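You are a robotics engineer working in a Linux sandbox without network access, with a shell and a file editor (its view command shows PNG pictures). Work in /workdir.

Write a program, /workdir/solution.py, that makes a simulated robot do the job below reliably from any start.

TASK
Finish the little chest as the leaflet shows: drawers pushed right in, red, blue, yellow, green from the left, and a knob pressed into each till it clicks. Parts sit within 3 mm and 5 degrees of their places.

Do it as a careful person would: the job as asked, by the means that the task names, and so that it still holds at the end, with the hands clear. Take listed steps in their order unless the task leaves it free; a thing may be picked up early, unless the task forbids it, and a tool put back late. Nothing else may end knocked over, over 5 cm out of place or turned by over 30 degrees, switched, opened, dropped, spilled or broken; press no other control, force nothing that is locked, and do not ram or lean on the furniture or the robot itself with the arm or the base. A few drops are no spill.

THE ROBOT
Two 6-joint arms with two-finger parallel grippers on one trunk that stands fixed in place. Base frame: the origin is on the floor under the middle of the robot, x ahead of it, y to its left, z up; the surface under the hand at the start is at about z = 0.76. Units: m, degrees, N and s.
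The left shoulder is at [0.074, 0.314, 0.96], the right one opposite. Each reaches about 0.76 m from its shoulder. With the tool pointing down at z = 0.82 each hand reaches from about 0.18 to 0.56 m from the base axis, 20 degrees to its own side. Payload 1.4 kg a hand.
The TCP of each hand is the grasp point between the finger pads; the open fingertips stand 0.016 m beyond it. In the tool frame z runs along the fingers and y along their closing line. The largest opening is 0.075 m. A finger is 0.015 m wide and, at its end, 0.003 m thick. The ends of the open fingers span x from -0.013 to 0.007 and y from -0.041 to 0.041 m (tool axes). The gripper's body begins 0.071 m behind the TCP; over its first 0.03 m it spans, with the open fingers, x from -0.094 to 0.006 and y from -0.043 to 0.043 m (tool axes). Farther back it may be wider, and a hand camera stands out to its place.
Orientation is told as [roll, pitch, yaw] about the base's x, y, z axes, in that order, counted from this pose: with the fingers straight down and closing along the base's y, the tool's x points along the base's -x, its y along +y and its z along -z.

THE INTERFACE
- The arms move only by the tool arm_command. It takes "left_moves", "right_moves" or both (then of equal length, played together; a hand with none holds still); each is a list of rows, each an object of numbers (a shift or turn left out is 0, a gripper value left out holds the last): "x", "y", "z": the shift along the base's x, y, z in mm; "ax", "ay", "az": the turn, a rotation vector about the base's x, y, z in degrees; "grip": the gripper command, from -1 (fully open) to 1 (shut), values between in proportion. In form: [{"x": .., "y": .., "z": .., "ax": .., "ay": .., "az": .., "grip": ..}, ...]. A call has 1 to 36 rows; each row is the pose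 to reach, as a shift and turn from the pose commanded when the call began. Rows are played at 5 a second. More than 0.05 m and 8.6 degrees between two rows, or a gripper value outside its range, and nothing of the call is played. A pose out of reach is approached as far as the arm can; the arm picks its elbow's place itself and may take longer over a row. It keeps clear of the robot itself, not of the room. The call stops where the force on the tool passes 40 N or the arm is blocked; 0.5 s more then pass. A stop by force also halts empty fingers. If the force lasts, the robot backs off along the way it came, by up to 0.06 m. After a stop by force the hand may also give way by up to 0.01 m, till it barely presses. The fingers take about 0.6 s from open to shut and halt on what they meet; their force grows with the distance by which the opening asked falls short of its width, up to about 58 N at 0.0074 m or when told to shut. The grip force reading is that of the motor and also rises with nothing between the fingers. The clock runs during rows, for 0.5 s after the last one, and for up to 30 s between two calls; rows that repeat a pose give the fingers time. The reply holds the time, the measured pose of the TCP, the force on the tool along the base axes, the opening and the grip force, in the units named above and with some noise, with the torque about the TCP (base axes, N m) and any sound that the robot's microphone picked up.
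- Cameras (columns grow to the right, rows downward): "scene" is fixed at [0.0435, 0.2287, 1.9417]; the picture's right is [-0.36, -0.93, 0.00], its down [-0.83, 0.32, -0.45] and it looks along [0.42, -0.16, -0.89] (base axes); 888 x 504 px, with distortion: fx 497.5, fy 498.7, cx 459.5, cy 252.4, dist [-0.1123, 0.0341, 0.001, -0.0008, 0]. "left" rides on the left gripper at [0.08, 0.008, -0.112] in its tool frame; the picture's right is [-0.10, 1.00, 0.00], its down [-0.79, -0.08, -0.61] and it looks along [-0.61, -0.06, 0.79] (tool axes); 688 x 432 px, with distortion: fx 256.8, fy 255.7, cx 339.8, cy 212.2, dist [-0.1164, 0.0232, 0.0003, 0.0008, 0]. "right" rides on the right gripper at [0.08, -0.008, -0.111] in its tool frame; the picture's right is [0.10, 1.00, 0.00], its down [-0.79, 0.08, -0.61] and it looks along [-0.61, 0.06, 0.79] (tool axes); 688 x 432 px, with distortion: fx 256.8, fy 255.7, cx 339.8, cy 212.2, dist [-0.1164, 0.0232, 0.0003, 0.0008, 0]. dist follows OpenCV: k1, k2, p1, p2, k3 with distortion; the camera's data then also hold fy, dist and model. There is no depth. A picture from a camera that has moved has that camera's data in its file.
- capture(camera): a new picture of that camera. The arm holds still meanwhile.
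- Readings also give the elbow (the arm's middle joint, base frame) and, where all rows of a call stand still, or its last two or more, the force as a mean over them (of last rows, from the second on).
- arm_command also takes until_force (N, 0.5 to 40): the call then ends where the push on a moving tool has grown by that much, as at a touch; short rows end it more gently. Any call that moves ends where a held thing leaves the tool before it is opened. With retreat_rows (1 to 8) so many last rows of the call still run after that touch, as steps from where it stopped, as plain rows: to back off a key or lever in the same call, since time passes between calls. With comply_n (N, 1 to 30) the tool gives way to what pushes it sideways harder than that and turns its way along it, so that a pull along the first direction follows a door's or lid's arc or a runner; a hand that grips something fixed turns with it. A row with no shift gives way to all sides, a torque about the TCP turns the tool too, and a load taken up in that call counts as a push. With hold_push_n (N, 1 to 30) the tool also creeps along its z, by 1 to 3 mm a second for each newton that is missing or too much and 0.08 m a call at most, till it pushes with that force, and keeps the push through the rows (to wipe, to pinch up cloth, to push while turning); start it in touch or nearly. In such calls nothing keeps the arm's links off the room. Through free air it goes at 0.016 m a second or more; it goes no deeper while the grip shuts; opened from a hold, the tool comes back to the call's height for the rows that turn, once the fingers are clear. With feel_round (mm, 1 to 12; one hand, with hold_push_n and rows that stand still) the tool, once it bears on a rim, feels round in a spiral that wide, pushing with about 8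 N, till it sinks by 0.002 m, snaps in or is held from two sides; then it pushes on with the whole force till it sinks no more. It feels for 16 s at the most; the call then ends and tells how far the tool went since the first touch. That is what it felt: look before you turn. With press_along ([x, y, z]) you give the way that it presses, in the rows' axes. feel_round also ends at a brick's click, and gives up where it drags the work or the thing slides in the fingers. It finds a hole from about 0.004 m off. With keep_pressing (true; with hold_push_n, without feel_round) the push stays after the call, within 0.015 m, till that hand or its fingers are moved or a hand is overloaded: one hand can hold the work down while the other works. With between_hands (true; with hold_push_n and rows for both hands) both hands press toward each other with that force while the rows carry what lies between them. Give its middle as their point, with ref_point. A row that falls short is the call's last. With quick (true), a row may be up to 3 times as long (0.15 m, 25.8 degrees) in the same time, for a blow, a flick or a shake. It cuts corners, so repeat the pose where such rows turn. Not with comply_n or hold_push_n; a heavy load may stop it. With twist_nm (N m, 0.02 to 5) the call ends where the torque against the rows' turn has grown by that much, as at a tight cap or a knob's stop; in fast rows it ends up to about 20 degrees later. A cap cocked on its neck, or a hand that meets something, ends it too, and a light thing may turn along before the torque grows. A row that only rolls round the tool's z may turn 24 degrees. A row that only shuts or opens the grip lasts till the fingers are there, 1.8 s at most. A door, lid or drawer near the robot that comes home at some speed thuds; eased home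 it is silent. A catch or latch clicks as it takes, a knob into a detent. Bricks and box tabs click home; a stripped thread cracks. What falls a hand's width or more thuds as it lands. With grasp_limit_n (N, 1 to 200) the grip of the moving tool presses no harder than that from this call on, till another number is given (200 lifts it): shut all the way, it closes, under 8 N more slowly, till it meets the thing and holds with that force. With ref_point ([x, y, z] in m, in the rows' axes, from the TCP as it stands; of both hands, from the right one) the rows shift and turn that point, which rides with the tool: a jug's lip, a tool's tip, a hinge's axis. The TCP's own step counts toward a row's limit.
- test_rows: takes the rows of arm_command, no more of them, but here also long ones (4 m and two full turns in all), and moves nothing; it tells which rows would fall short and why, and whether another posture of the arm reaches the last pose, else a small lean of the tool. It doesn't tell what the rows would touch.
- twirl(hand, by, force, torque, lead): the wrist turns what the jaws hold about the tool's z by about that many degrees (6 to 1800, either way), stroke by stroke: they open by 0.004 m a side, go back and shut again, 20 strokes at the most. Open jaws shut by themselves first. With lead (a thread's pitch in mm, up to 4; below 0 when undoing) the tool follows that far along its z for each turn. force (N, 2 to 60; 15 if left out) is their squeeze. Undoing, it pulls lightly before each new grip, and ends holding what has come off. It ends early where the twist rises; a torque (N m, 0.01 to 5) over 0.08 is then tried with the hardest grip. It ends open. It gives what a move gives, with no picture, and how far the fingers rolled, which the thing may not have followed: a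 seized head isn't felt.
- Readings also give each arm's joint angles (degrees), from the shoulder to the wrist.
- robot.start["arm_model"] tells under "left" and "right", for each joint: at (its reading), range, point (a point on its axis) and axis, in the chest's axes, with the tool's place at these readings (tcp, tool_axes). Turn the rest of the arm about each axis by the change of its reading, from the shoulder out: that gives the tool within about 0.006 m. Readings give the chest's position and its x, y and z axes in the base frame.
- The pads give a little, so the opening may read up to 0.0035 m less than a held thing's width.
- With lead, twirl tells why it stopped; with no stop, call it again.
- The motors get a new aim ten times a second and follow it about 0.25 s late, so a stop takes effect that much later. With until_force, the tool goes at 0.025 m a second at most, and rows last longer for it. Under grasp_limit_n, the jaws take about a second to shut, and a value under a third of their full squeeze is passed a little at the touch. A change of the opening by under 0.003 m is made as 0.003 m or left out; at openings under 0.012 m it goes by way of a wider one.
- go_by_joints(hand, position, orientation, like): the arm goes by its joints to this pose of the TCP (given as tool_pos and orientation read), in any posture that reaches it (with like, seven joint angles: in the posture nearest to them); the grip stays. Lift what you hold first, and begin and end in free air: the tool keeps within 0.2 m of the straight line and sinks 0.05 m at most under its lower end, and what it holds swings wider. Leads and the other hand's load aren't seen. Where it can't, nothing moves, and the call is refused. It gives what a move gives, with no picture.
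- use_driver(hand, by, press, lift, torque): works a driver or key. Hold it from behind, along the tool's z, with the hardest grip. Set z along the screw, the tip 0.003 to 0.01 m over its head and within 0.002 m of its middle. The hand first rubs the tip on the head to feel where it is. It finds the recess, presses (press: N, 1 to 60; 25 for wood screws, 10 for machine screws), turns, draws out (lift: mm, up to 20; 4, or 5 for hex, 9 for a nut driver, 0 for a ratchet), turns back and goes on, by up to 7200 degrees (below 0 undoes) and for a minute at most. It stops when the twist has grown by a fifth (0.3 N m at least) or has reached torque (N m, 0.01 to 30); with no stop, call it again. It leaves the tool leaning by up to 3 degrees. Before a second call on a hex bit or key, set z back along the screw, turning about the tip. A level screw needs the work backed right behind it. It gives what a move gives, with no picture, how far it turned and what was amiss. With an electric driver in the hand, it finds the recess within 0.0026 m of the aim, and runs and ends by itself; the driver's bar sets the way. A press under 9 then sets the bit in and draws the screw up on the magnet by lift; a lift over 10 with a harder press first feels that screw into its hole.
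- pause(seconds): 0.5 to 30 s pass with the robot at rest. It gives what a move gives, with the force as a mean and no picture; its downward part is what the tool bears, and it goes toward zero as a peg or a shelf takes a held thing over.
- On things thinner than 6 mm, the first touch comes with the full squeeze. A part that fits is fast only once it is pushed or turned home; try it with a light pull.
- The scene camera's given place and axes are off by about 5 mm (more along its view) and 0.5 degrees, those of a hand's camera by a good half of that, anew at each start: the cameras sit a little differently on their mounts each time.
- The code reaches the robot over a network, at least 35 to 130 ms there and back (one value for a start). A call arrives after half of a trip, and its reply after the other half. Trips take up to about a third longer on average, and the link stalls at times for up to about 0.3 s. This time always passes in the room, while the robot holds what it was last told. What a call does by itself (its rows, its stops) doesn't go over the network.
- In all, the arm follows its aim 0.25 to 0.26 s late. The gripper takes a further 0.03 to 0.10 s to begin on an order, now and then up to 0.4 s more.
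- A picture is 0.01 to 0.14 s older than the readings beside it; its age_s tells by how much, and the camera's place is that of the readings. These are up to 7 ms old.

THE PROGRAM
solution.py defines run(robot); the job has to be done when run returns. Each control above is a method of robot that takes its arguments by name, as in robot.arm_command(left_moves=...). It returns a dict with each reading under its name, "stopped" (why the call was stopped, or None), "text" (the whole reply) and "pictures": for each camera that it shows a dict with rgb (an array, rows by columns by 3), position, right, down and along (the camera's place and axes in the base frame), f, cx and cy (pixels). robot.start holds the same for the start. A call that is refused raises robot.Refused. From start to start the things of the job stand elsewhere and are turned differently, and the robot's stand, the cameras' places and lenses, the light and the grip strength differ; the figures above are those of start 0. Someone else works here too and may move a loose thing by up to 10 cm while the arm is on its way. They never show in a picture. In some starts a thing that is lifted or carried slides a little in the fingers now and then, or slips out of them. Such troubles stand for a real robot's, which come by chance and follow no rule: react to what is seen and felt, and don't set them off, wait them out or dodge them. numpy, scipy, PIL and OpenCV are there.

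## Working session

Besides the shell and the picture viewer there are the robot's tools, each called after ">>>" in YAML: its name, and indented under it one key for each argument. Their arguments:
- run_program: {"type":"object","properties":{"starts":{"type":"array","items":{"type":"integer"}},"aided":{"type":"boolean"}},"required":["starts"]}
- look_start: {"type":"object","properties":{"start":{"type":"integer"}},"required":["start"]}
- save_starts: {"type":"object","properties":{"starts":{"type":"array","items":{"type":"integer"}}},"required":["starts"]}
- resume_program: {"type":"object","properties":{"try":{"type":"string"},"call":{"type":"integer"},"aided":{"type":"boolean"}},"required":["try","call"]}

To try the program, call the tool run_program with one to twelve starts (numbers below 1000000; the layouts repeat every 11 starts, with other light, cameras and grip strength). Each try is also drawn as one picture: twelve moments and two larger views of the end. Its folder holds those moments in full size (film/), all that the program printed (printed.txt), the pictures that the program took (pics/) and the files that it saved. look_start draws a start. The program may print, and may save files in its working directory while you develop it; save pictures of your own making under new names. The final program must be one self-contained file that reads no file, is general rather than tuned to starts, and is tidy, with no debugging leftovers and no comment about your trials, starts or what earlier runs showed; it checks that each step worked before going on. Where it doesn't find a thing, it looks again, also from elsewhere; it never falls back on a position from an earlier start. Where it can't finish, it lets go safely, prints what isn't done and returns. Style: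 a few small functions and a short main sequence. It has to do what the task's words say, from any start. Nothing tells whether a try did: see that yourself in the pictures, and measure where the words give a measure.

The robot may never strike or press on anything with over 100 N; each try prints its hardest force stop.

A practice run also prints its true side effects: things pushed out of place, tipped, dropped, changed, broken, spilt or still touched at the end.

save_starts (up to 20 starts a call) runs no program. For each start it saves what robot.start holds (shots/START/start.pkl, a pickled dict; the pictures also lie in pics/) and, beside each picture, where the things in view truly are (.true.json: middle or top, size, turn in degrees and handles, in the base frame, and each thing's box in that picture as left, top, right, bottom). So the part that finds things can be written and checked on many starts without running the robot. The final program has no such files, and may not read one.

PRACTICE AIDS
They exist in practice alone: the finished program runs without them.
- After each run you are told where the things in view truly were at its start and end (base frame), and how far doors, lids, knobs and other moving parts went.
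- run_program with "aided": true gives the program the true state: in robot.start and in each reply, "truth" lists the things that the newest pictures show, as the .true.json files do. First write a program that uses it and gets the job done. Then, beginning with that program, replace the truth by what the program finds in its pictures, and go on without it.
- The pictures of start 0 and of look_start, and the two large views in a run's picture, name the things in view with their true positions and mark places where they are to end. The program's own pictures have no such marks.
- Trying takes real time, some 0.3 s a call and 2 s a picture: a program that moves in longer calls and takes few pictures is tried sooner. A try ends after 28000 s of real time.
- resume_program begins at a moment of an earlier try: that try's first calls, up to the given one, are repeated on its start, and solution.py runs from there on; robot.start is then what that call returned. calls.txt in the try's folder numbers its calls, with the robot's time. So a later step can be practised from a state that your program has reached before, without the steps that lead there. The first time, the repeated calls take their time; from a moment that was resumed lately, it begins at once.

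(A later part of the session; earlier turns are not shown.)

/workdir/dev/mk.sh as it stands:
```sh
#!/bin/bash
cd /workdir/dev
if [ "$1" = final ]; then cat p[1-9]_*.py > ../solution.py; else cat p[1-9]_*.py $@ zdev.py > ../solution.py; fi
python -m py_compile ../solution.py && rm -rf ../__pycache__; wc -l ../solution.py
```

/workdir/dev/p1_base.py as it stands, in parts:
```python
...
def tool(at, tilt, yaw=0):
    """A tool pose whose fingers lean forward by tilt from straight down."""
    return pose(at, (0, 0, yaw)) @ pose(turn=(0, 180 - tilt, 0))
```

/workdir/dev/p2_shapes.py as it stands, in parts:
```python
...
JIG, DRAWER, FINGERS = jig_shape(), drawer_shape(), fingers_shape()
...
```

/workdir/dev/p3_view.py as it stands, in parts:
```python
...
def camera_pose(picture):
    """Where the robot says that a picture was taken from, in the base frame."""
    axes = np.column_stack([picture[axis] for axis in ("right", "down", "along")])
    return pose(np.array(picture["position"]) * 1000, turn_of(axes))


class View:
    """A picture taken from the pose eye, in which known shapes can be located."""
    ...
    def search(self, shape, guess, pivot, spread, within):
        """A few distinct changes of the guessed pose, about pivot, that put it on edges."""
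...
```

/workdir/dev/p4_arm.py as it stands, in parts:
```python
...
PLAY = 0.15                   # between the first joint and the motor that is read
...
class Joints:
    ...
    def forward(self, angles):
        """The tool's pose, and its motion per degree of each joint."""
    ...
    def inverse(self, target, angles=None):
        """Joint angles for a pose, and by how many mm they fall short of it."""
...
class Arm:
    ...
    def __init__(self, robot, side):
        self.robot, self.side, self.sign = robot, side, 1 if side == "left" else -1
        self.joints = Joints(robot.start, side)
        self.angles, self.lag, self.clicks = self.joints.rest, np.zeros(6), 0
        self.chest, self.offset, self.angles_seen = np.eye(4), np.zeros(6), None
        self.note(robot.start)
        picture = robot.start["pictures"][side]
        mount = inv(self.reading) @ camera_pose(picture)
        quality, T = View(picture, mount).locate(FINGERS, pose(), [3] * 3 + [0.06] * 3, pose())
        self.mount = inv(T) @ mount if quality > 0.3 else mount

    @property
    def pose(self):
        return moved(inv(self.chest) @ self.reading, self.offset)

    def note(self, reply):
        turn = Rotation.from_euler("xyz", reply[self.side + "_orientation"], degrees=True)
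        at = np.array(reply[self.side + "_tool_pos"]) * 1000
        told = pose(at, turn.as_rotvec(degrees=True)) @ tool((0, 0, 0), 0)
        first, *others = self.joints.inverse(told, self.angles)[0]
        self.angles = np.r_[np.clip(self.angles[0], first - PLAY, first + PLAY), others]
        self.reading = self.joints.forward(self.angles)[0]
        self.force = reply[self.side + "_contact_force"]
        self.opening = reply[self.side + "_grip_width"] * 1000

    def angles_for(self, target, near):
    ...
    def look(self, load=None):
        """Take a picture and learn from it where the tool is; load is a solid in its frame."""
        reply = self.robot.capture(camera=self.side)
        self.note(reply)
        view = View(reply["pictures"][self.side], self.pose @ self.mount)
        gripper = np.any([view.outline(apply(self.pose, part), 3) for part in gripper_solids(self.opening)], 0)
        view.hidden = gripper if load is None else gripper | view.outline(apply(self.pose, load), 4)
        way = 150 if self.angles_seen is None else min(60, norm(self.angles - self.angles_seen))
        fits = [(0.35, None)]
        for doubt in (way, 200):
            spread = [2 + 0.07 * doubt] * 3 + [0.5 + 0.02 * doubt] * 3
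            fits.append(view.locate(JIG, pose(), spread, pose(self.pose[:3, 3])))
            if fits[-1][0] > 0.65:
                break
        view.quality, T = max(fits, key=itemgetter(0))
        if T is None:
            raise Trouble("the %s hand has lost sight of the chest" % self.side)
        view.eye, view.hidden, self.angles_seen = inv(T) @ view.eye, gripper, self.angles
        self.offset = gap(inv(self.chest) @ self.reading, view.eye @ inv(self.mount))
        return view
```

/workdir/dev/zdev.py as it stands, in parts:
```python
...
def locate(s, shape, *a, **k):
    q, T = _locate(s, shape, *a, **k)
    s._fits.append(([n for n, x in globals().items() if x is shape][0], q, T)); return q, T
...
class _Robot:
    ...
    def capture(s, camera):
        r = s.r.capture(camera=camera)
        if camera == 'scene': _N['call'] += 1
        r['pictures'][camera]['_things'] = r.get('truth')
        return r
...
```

>>> run_program:
  starts: [5,2,4,6,8,10]

```text
start 5: the program ran to its end; ended at 15 s after 5 calls; force stops 0; side effects: none; picture: runs/014_start5/film.png
truly, at the start (base frame, m): red drawer middle [0.468, -0.32, 0.821], turned -90.0 degrees; blue drawer middle [0.468, -0.405, 0.821], turned -90.0 degrees; yellow drawer middle [0.468, 0.08, 0.821], turned -90.0 degrees; green drawer middle [0.468, 0.165, 0.821], turned -90.0 degrees; drawer knob middle [0.568, 0.155, 0.832], turned -90.0 degrees; drawer knob middle [0.568, 0.09, 0.832], turned -90.0 degrees; drawer knob middle [0.568, -0.33, 0.832], turned -90.0 degrees; drawer knob middle [0.568, -0.395, 0.832], turned -90.0 degrees; paint cup middle [0.62, 0.35, 0.79], turned -90.0 degrees; mixing cup middle [0.632, 0.258, 0.795], turned -90.0 degrees; glue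 bowl middle [0.62, 0.465, 0.78], turned -90.0 degrees; drying box plug middle [0.62, -0.698, 0.92], turned -180.0 degrees; bead bowl middle [0.75, 0.24, 0.783], turned -90.0 degrees; 34 mm flat brush middle [0.378, 0.652, 0.774], turned -155.0 degrees; bead jar lid middle [0.77, 0.36, 0.847], turned -90.0 degrees; bead jar middle [0.77, 0.36, 0.805], turned -90.0 degrees
truly, at the end (base frame, m): red drawer middle [0.468, -0.32, 0.821], turned -90.0 degrees; blue drawer middle [0.468, -0.405, 0.821], turned -90.0 degrees; yellow drawer middle [0.468, 0.08, 0.821], turned -90.0 degrees; green drawer middle [0.468, 0.165, 0.821], turned -90.0 degrees; drawer knob middle [0.568, 0.155, 0.832], turned -90.0 degrees; drawer knob middle [0.568, 0.09, 0.832], turned -90.0 degrees; drawer knob middle [0.568, -0.33, 0.832], turned -90.0 degrees; drawer knob middle [0.568, -0.395, 0.832], turned -90.0 degrees; drying box plug middle [0.62, -0.698, 0.92], turned -180.0 degrees; chest work board middle [0.505, -0.12, 0.805], turned -90.0 degrees; small chest middle [0.545, -0.12, 0.834], turned -90.0 degrees; drying box knob middle [0.694, -0.504, 0.84], turned to -35.0 degrees (shut -35.0, open 35.0); drying box cord middle [0.672, -0.64, 0.791]; mixing cup middle [0.632, 0.258, 0.795], turned -90.0 degrees; drying box door middle [0.701, -0.326, 0.887], turned to 0.0 degrees (shut 0.0, open 110.0); paint cup middle [0.62, 0.35, 0.79], turned -90.0 degrees
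truly, parts that move: drying box knob turns from -35 (shut) to 35 (open) degrees: -35 at the start, -35 to -35 on the way, -35 at the end; drying box door turns from 0 (shut) to 110 (open) degrees: 0 at the start, 0 to 0 on the way, 0 at the end
py", line 581, in __init__
    self.survey(170 * arm.sign)
    ~~~~~~~~~~~^^^^^^^^^^^^^^^^
  File "solution.py", line 596, in survey
    view = arm.look()
  File "solution.py", line 886, in look
    p0 = s.pose; v = _look(s, *a, **k); _N['call'] += 1
                     ~~~~~^^^^^^^^^^^^
  File "solution.py", line 487, in look
    self.note(reply)
    ~~~~~~~~~^^^^^^^
  File "solution.py", line 399, in note
    turn = Rotation.from_euler("xyz", reply[self.side + "_orientation"], degrees=True)
                                      ~~~~~^^^^^^^^^^^^^^^^^^^^^^^^^^^^
KeyError: 'left_orientation'

start 2: the program ran to its end; ended at 15 s after 5 calls; force stops 0; side effects: none; picture: runs/014_start2/film.png
truly, at the start (base frame, m): red drawer middle [0.418, -0.12, 0.821], turned -90.0 degrees; blue drawer middle [0.418, -0.205, 0.821], turned -90.0 degrees; yellow drawer middle [0.418, 0.28, 0.821], turned -90.0 degrees; green drawer middle [0.418, 0.365, 0.821], turned -90.0 degrees; drawer knob middle [0.518, 0.355, 0.832], turned -90.0 degrees; drawer knob middle [0.518, 0.29, 0.832], turned -90.0 degrees; drawer knob middle [0.518, -0.13, 0.832], turned -90.0 degrees; drawer knob middle [0.518, -0.195, 0.832], turned -90.0 degrees; drying box knob middle [0.644, -0.304, 0.84], turned to -35.0 degrees (shut -35.0, open 35.0); drying box plug middle [0.57, -0.498, 0.92], turned -180.0 degrees; drying box cord middle [0.622, -0.44, 0.791]; drying box door middle [0.651, -0.126, 0.887], turned to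 0.0 degrees (shut 0.0, open 110.0); paint cup middle [0.57, 0.55, 0.79], turned -90.0 degrees; 34 mm flat brush middle [0.328, 0.852, 0.774], turned -155.0 degrees; glue bowl middle [0.57, 0.665, 0.78], turned -90.0 degrees; mixing cup middle [0.582, 0.458, 0.795], turned -90.0 degrees
truly, at the end (base frame, m): red drawer middle [0.418, -0.12, 0.821], turned -90.0 degrees; blue drawer middle [0.418, -0.205, 0.821], turned -90.0 degrees; yellow drawer middle [0.418, 0.28, 0.821], turned -90.0 degrees; green drawer middle [0.418, 0.365, 0.821], turned -90.0 degrees; drawer knob middle [0.518, 0.355, 0.832], turned -90.0 degrees; drawer knob middle [0.518, 0.29, 0.832], turned -90.0 degrees; drawer knob middle [0.518, -0.13, 0.832], turned -90.0 degrees; drawer knob middle [0.518, -0.195, 0.832], turned -90.0 degrees; chest work board middle [0.455, 0.08, 0.805], turned -90.0 degrees; drying box plug middle [0.57, -0.498, 0.92], turned -180.0 degrees; small chest middle [0.495, 0.08, 0.834], turned -90.0 degrees; drying box cord middle [0.622, -0.44, 0.791]; drying box knob middle [0.644, -0.304, 0.84], turned to -35.0 degrees (shut -35.0, open 35.0); mixing cup middle [0.582, 0.458, 0.795], turned -90.0 degrees; drying box door middle [0.651, -0.126, 0.887], turned to 0.0 degrees (shut 0.0, open 110.0); paint cup middle [0.57, 0.55, 0.79], turned -90.0 degrees
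truly, parts that move: drying box knob turns from -35 (shut) to 35 (open) degrees: -35 at the start, -35 to -35 on the way, -35 at the end; drying box door turns from 0 (shut) to 110 (open) degrees: 0 at the start, 0 to 0 on the way, 0 at the end
py", line 581, in __init__
    self.survey(170 * arm.sign)
    ~~~~~~~~~~~^^^^^^^^^^^^^^^^
  File "solution.py", line 596, in survey
    view = arm.look()
  File "solution.py", line 886, in look
    p0 = s.pose; v = _look(s, *a, **k); _N['call'] += 1
                     ~~~~~^^^^^^^^^^^^
  File "solution.py", line 487, in look
    self.note(reply)
    ~~~~~~~~~^^^^^^^
  File "solution.py", line 399, in note
    turn = Rotation.from_euler("xyz", reply[self.side + "_orientation"], degrees=True)
                                      ~~~~~^^^^^^^^^^^^^^^^^^^^^^^^^^^^
KeyError: 'left_orientation'

start 4: the program ran to its end; ended at 16 s after 5 calls; force stops 0; side effects: none; picture: runs/014_start4/film.png
truly, at the start (base frame, m): red drawer middle [0.418, -0.32, 0.821], turned -90.0 degrees; blue drawer middle [0.418, -0.405, 0.821], turned -90.0 degrees; yellow drawer middle [0.418, 0.08, 0.821], turned -90.0 degrees; green drawer middle [0.418, 0.165, 0.821], turned -90.0 degrees; drawer knob middle [0.518, 0.155, 0.832], turned -90.0 degrees; drawer knob middle [0.518, 0.09, 0.832], turned -90.0 degrees; drawer knob middle [0.518, -0.33, 0.832], turned -90.0 degrees; paint cup middle [0.57, 0.35, 0.79], turned -90.0 degrees; chest work board middle [0.455, -0.12, 0.805], turned -90.0 degrees; small chest middle [0.495, -0.12, 0.834], turned -90.0 degrees; mixing cup middle [0.582, 0.258, 0.795], turned -90.0 degrees; drying box door middle [0.651, -0.326, 0.887], turned to 0.0 degrees (shut 0.0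, open 110.0); glue bowl middle [0.57, 0.465, 0.78], turned -90.0 degrees; drying box knob middle [0.644, -0.504, 0.84], turned to -35.0 degrees (shut -35.0, open 35.0); bead bowl middle [0.7, 0.24, 0.783], turned -90.0 degrees; bead jar lid middle [0.72, 0.36, 0.847], turned -90.0 degrees
truly, at the end (base frame, m): red drawer middle [0.418, -0.32, 0.821], turned -90.0 degrees; blue drawer middle [0.418, -0.405, 0.821], turned -90.0 degrees; yellow drawer middle [0.418, 0.08, 0.821], turned -90.0 degrees; green drawer middle [0.418, 0.165, 0.821], turned -90.0 degrees; drawer knob middle [0.518, 0.155, 0.832], turned -90.0 degrees; drawer knob middle [0.518, 0.09, 0.832], turned -90.0 degrees; drawer knob middle [0.518, -0.33, 0.832], turned -90.0 degrees; drawer knob middle [0.518, -0.395, 0.832], turned -90.0 degrees; chest work board middle [0.455, -0.12, 0.805], turned -90.0 degrees; small chest middle [0.495, -0.12, 0.834], turned -90.0 degrees; drying box plug middle [0.57, -0.698, 0.92], turned -180.0 degrees; drying box cord middle [0.622, -0.64, 0.791]; drying box knob middle [0.644, -0.504, 0.84], turned to -35.0 degrees (shut -35.0, open 35.0); mixing cup middle [0.582, 0.258, 0.795], turned -90.0 degrees; drying box door middle [0.651, -0.326, 0.887], turned to 0.0 degrees (shut 0.0, open 110.0); paint cup middle [0.57, 0.35, 0.79], turned -90.0 degrees
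truly, parts that move: drying box door turns from 0 (shut) to 110 (open) degrees: 0 at the start, 0 to 0 on the way, 0 at the end; drying box knob turns from -35 (shut) to 35 (open) degrees: -35 at the start, -35 to -35 on the way, -35 at the end
py", line 581, in __init__
    self.survey(170 * arm.sign)
    ~~~~~~~~~~~^^^^^^^^^^^^^^^^
  File "solution.py", line 596, in survey
    view = arm.look()
  File "solution.py", line 886, in look
    p0 = s.pose; v = _look(s, *a, **k); _N['call'] += 1
                     ~~~~~^^^^^^^^^^^^
  File "solution.py", line 487, in look
    self.note(reply)
    ~~~~~~~~~^^^^^^^
  File "solution.py", line 399, in note
    turn = Rotation.from_euler("xyz", reply[self.side + "_orientation"], degrees=True)
                                      ~~~~~^^^^^^^^^^^^^^^^^^^^^^^^^^^^
KeyError: 'left_orientation'

start 6: the program ran to its end; ended at 14 s after 5 calls; force stops 0; side effects: none; picture: runs/014_start6/film.png
truly, at the start (base frame, m): red drawer middle [0.468, -0.22, 0.821], turned -90.0 degrees; blue drawer middle [0.468, -0.305, 0.821], turned -90.0 degrees; yellow drawer middle [0.468, 0.18, 0.821], turned -90.0 degrees; green drawer middle [0.468, 0.265, 0.821], turned -90.0 degrees; drawer knob middle [0.568, 0.255, 0.832], turned -90.0 degrees; drawer knob middle [0.568, 0.19, 0.832], turned -90.0 degrees; drawer knob middle [0.568, -0.23, 0.832], turned -90.0 degrees; drawer knob middle [0.568, -0.295, 0.832], turned -90.0 degrees; mixing cup middle [0.632, 0.358, 0.795], turned -90.0 degrees; paint cup middle [0.62, 0.45, 0.79], turned -90.0 degrees; drying box door middle [0.701, -0.226, 0.887], turned to 0.0 degrees (shut 0.0, open 110.0); chest work board middle [0.505, -0.02, 0.805], turned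 -90.0 degrees; drying box knob middle [0.694, -0.404, 0.84], turned to -35.0 degrees (shut -35.0, open 35.0); small chest middle [0.545, -0.02, 0.834], turned -90.0 degrees; glue bowl middle [0.62, 0.565, 0.78], turned -90.0 degrees; drying box plug middle [0.62, -0.598, 0.92], turned -180.0 degrees
truly, at the end (base frame, m): red drawer middle [0.468, -0.22, 0.821], turned -90.0 degrees; blue drawer middle [0.468, -0.305, 0.821], turned -90.0 degrees; yellow drawer middle [0.468, 0.18, 0.821], turned -90.0 degrees; green drawer middle [0.468, 0.265, 0.821], turned -90.0 degrees; drawer knob middle [0.568, 0.255, 0.832], turned -90.0 degrees; drawer knob middle [0.568, 0.19, 0.832], turned -90.0 degrees; drawer knob middle [0.568, -0.23, 0.832], turned -90.0 degrees; drawer knob middle [0.568, -0.295, 0.832], turned -90.0 degrees; chest work board middle [0.505, -0.02, 0.805], turned -90.0 degrees; small chest middle [0.545, -0.02, 0.834], turned -90.0 degrees; drying box plug middle [0.62, -0.598, 0.92], turned -180.0 degrees; drying box cord middle [0.672, -0.54, 0.791]; drying box knob middle [0.694, -0.404, 0.84], turned to -35.0 degrees (shut -35.0, open 35.0); mixing cup middle [0.632, 0.358, 0.795], turned -90.0 degrees; drying box door middle [0.701, -0.226, 0.887], turned to 0.0 degrees (shut 0.0, open 110.0); paint cup middle [0.62, 0.45, 0.79], turned -90.0 degrees
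truly, parts that move: drying box door turns from 0 (shut) to 110 (open) degrees: 0 at the start, 0 to 0 on the way, 0 at the end; drying box knob turns from -35 (shut) to 35 (open) degrees: -35 at the start, -35 to -35 on the way, -35 at the end
py", line 581, in __init__
    self.survey(170 * arm.sign)
    ~~~~~~~~~~~^^^^^^^^^^^^^^^^
  File "solution.py", line 596, in survey
    view = arm.look()
  File "solution.py", line 886, in look
    p0 = s.pose; v = _look(s, *a, **k); _N['call'] += 1
                     ~~~~~^^^^^^^^^^^^
  File "solution.py", line 487, in look
    self.note(reply)
    ~~~~~~~~~^^^^^^^
  File "solution.py", line 399, in note
    turn = Rotation.from_euler("xyz", reply[self.side + "_orientation"], degrees=True)
                                      ~~~~~^^^^^^^^^^^^^^^^^^^^^^^^^^^^
KeyError: 'left_orientation'

start 8: the program ran to its end; ended at 14 s after 5 calls; force stops 0; side effects: none; picture: runs/014_start8/film.png
truly, at the start (base frame, m): red drawer middle [0.418, -0.17, 0.821], turned -90.0 degrees; blue drawer middle [0.418, -0.255, 0.821], turned -90.0 degrees; yellow drawer middle [0.418, 0.23, 0.821], turned -90.0 degrees; green drawer middle [0.418, 0.315, 0.821], turned -90.0 degrees; drawer knob middle [0.518, 0.305, 0.832], turned -90.0 degrees; drawer knob middle [0.518, 0.24, 0.832], turned -90.0 degrees; drawer knob middle [0.518, -0.18, 0.832], turned -90.0 degrees; drawer knob middle [0.518, -0.245, 0.832], turned -90.0 degrees; mixing cup middle [0.582, 0.408, 0.795], turned -90.0 degrees; drying box knob middle [0.644, -0.354, 0.84], turned to -35.0 degrees (shut -35.0, open 35.0); paint cup middle [0.57, 0.5, 0.79], turned -90.0 degrees; drying box door middle [0.651, -0.176, 0.887], turned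 to 0.0 degrees (shut 0.0, open 110.0); chest work board middle [0.455, 0.03, 0.805], turned -90.0 degrees; small chest middle [0.495, 0.03, 0.834], turned -90.0 degrees; drying box plug middle [0.57, -0.548, 0.92], turned -180.0 degrees; drying box cord middle [0.622, -0.49, 0.791]
truly, at the end (base frame, m): red drawer middle [0.418, -0.17, 0.821], turned -90.0 degrees; blue drawer middle [0.418, -0.255, 0.821], turned -90.0 degrees; yellow drawer middle [0.418, 0.23, 0.821], turned -90.0 degrees; green drawer middle [0.418, 0.315, 0.821], turned -90.0 degrees; drawer knob middle [0.518, 0.305, 0.832], turned -90.0 degrees; drawer knob middle [0.518, 0.24, 0.832], turned -90.0 degrees; drawer knob middle [0.518, -0.18, 0.832], turned -90.0 degrees; drawer knob middle [0.518, -0.245, 0.832], turned -90.0 degrees; chest work board middle [0.455, 0.03, 0.805], turned -90.0 degrees; drying box plug middle [0.57, -0.548, 0.92], turned -180.0 degrees; small chest middle [0.495, 0.03, 0.834], turned -90.0 degrees; drying box cord middle [0.622, -0.49, 0.791]; drying box knob middle [0.644, -0.354, 0.84], turned to -35.0 degrees (shut -35.0, open 35.0); mixing cup middle [0.582, 0.408, 0.795], turned -90.0 degrees; drying box door middle [0.651, -0.176, 0.887], turned to 0.0 degrees (shut 0.0, open 110.0); paint cup middle [0.57, 0.5, 0.79], turned -90.0 degrees
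truly, parts that move: drying box knob turns from -35 (shut) to 35 (open) degrees: -35 at the start, -35 to -35 on the way, -35 at the end; drying box door turns from 0 (shut) to 110 (open) degrees: 0 at the start, 0 to 0 on the way, 0 at the end
py", line 581, in __init__
    self.survey(170 * arm.sign)
    ~~~~~~~~~~~^^^^^^^^^^^^^^^^
  File "solution.py", line 596, in survey
    view = arm.look()
  File "solution.py", line 886, in look
    p0 = s.pose; v = _look(s, *a, **k); _N['call'] += 1
                     ~~~~~^^^^^^^^^^^^
  File "solution.py", line 487, in look
    self.note(reply)
    ~~~~~~~~~^^^^^^^
  File "solution.py", line 399, in note
    turn = Rotation.from_euler("xyz", reply[self.side + "_orientation"], degrees=True)
                                      ~~~~~^^^^^^^^^^^^^^^^^^^^^^^^^^^^
KeyError: 'left_orientation'

start 10: the program ran to its end; ended at 14 s after 5 calls; force stops 0; side effects: none; picture: runs/014_start10/film.png
truly, at the start (base frame, m): red drawer middle [0.418, -0.22, 0.821], turned -90.0 degrees; blue drawer middle [0.418, -0.305, 0.821], turned -90.0 degrees; yellow drawer middle [0.418, 0.18, 0.821], turned -90.0 degrees; green drawer middle [0.418, 0.265, 0.821], turned -90.0 degrees; drawer knob middle [0.518, 0.255, 0.832], turned -90.0 degrees; drawer knob middle [0.518, 0.19, 0.832], turned -90.0 degrees; drawer knob middle [0.518, -0.23, 0.832], turned -90.0 degrees; drawer knob middle [0.518, -0.295, 0.832], turned -90.0 degrees; mixing cup middle [0.582, 0.358, 0.795], turned -90.0 degrees; paint cup middle [0.57, 0.45, 0.79], turned -90.0 degrees; drying box door middle [0.651, -0.226, 0.887], turned to 0.0 degrees (shut 0.0, open 110.0); drying box knob middle [0.644, -0.404, 0.84], turned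 to -35.0 degrees (shut -35.0, open 35.0); chest work board middle [0.455, -0.02, 0.805], turned -90.0 degrees; small chest middle [0.495, -0.02, 0.834], turned -90.0 degrees; bead bowl middle [0.7, 0.34, 0.783], turned -90.0 degrees; glue bowl middle [0.57, 0.565, 0.78], turned -90.0 degrees
truly, at the end (base frame, m): red drawer middle [0.418, -0.22, 0.821], turned -90.0 degrees; blue drawer middle [0.418, -0.305, 0.821], turned -90.0 degrees; yellow drawer middle [0.418, 0.18, 0.821], turned -90.0 degrees; green drawer middle [0.418, 0.265, 0.821], turned -90.0 degrees; drawer knob middle [0.518, 0.255, 0.832], turned -90.0 degrees; drawer knob middle [0.518, 0.19, 0.832], turned -90.0 degrees; drawer knob middle [0.518, -0.23, 0.832], turned -90.0 degrees; drawer knob middle [0.518, -0.295, 0.832], turned -90.0 degrees; drying box plug middle [0.57, -0.598, 0.92], turned -180.0 degrees; chest work board middle [0.455, -0.02, 0.805], turned -90.0 degrees; small chest middle [0.495, -0.02, 0.834], turned -90.0 degrees; drying box knob middle [0.644, -0.404, 0.84], turned to -35.0 degrees (shut -35.0, open 35.0); drying box cord middle [0.622, -0.54, 0.791]; mixing cup middle [0.582, 0.358, 0.795], turned -90.0 degrees; drying box door middle [0.651, -0.226, 0.887], turned to 0.0 degrees (shut 0.0, open 110.0); paint cup middle [0.57, 0.45, 0.79], turned -90.0 degrees
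truly, parts that move: drying box door turns from 0 (shut) to 110 (open) degrees: 0 at the start, 0 to 0 on the way, 0 at the end; drying box knob turns from -35 (shut) to 35 (open) degrees: -35 at the start, -35 to -35 on the way, -35 at the end
py", line 581, in __init__
    self.survey(170 * arm.sign)
    ~~~~~~~~~~~^^^^^^^^^^^^^^^^
  File "solution.py", line 596, in survey
    view = arm.look()
  File "solution.py", line 886, in look
    p0 = s.pose; v = _look(s, *a, **k); _N['call'] += 1
                     ~~~~~^^^^^^^^^^^^
  File "solution.py", line 487, in look
    self.note(reply)
    ~~~~~~~~~^^^^^^^
  File "solution.py", line 399, in note
    turn = Rotation.from_euler("xyz", reply[self.side + "_orientation"], degrees=True)
                                      ~~~~~^^^^^^^^^^^^^^^^^^^^^^^^^^^^
KeyError: 'left_orientation'
```

```bash
cd /workdir; python dev/kl.py 014
```

```text
Traceback (most recent call last):
  File "/workdir/dev/kl.py", line 7, in <module>
    if ' view' in l: view=re.search(r'view(\d+)',l).group(1)
                          ^^^^^^^^^^^^^^^^^^^^^^^^^^^^^^^
AttributeError: 'NoneType' object has no attribute 'group'
```

```bash
cd /workdir/dev; rm -rf ../runs/014*; python - <<'E'
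s=open('p4_arm.py').read()
s=s.replace('''        mount = inv(self.reading) @ camera_pose(picture)
        quality, T = View(picture, mount).locate(FINGERS, pose(), [3] * 3 + [0.06] * 3, pose())
        self.mount = inv(T) @ mount if quality > 0.3 else mount
''','''        self.told_mount = inv(self.reading) @ camera_pose(picture)
        quality, T = View(picture, self.told_mount).locate(FINGERS, pose(), [3] * 3 + [0.06] * 3, pose())
        self.mount = inv(T) @ self.told_mount if quality > 0.3 else self.told_mount
''')
s=s.replace('''        told = pose(at, turn.as_rotvec(degrees=True)) @ tool((0, 0, 0), 0)
        first, *others = self.joints.inverse(told, self.angles)[0]
        self.angles = np.r_[np.clip(self.angles[0], first - PLAY, first + PLAY), others]
        self.reading = self.joints.forward(self.angles)[0]
        self.force = reply[self.side + "_contact_force"]
        self.opening = reply[self.side + "_grip_width"] * 1000
''','''        self.read(pose(at, turn.as_rotvec(degrees=True)) @ tool((0, 0, 0), 0))
        self.force = reply[self.side + "_contact_force"]
        self.opening = reply[self.side + "_grip_width"] * 1000

    def read(self, told):
        first, *others = self.joints.inverse(told, self.angles)[0]
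        self.angles = np.r_[np.clip(self.angles[0], first - PLAY, first + PLAY), others]
        self.reading = self.joints.forward(self.angles)[0]
''')
s=s.replace('''        reply = self.robot.capture(camera=self.side)
        self.note(reply)
        view = View(reply["pictures"][self.side], self.pose @ self.mount)
''','''        picture = self.robot.capture(camera=self.side)["pictures"][self.side]
        self.read(camera_pose(picture) @ inv(self.told_mount))
        view = View(picture, self.pose @ self.mount)
''')
s=s.replace("self.angles, self.lag, self.clicks = self.joints.rest, np.zeros(6), 0","self.angles, self.lag, self.clicks = self.joints.rest, np.zeros(6), 0")
open('p4_arm.py','w').write(s)
s=open('kl.py').read()
s=s.replace("if ' view' in l:","if re.search(r' view\\d',l):")
open('kl.py','w').write(s)
E
./mk.sh
```

```text
946 ../solution.py
```

>>> run_program:
  starts: [5]

```text
start 5: the program ran to its end; ended at 365 s after 216 calls; force stops 0; side effects: none; picture: runs/015_start5/film.png
truly, at the start (base frame, m): red drawer middle [0.468, -0.32, 0.821], turned -90.0 degrees; blue drawer middle [0.468, -0.405, 0.821], turned -90.0 degrees; yellow drawer middle [0.468, 0.08, 0.821], turned -90.0 degrees; green drawer middle [0.468, 0.165, 0.821], turned -90.0 degrees; drawer knob middle [0.568, 0.155, 0.832], turned -90.0 degrees; drawer knob middle [0.568, 0.09, 0.832], turned -90.0 degrees; drawer knob middle [0.568, -0.33, 0.832], turned -90.0 degrees; drawer knob middle [0.568, -0.395, 0.832], turned -90.0 degrees; paint cup middle [0.62, 0.35, 0.79], turned -90.0 degrees; mixing cup middle [0.632, 0.258, 0.795], turned -90.0 degrees; glue bowl middle [0.62, 0.465, 0.78], turned -90.0 degrees; drying box plug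 middle [0.62, -0.698, 0.92], turned -180.0 degrees; bead bowl middle [0.75, 0.24, 0.783], turned -90.0 degrees; 34 mm flat brush middle [0.378, 0.652, 0.774], turned -155.0 degrees; bead jar lid middle [0.77, 0.36, 0.847], turned -90.0 degrees; bead jar middle [0.77, 0.36, 0.805], turned -90.0 degrees
truly, at the end (base frame, m): red drawer middle [0.543, -0.029, 0.839], turned -90.0 degrees; blue drawer middle [0.543, -0.09, 0.839], turned -90.0 degrees; yellow drawer middle [0.543, -0.151, 0.839], turned -90.0 degrees; green drawer middle [0.543, -0.212, 0.839], turned -90.0 degrees; drawer knob middle [0.503, -0.09, 0.839], turned -90.0 degrees; drawer knob middle [0.503, -0.029, 0.839], turned -90.0 degrees; drawer knob middle [0.503, -0.212, 0.839], turned -90.0 degrees; drawer knob middle [0.503, -0.151, 0.839], turned -90.0 degrees; drying box plug middle [0.62, -0.698, 0.92], turned -180.0 degrees; paint cup middle [0.62, 0.35, 0.79], turned -90.0 degrees; mixing cup middle [0.632, 0.258, 0.795], turned -90.0 degrees; drying box knob middle [0.694, -0.504, 0.84], turned to -35.0 degrees (shut -35.0, open 35.0); glue bowl middle [0.62, 0.465, 0.78], turned -90.0 degrees; drying box cord middle [0.672, -0.64, 0.791]; bead jar lid middle [0.77, 0.36, 0.847], turned -90.0 degrees; drying box door middle [0.701, -0.326, 0.887], turned to 0.0 degrees (shut 0.0, open 110.0)
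truly, parts that move: drying box knob turns from -35 (shut) to 35 (open) degrees: -35 at the start, -35 to -35 on the way, -35 at the end; drying box door turns from 0 (shut) to 110 (open) degrees: 0 at the start, 0 to 0 on the way, 0 at the end
red knob True 0.99 [-15.6  91.9  39.5]
blue knob True 0.99 [-15.4  29.9  39.5]
yellow knob True 0.99 [-15.6 -30.6  39.6]
green knob True 0.97 [-16.2 -92.4  39.7]
```

```bash
cd /workdir; ls runs | tail -1; python dev/kl.py $(ls runs | tail -1)
```

```text
015_start5
== 015_start5
 d r red v6: [n5 -0.8,1.2>10.9]
 d r blu v15: [n2 -1.,-0.8>12.2]
 d r yel v21: [n2 -1.2,-0.7>10.3]
 d r gre v30: [n2 1.,0.8>11.6]
 k l red v40: [n2 -1.2,-0.2>8.8] snap2(-9.1,3.6)
 k l blu v49: [n5 -1.7,1.8>9.1] snap5(-10.1,6.1)
 k r yel v61: [n3 -0.2,0.4>9.5] snap3(-14.4,8.)
 k r gre v73: [n3 -0.1,-0.4>8.9] snap2(-11.2,8.1) 
 t 365 calls 216
```

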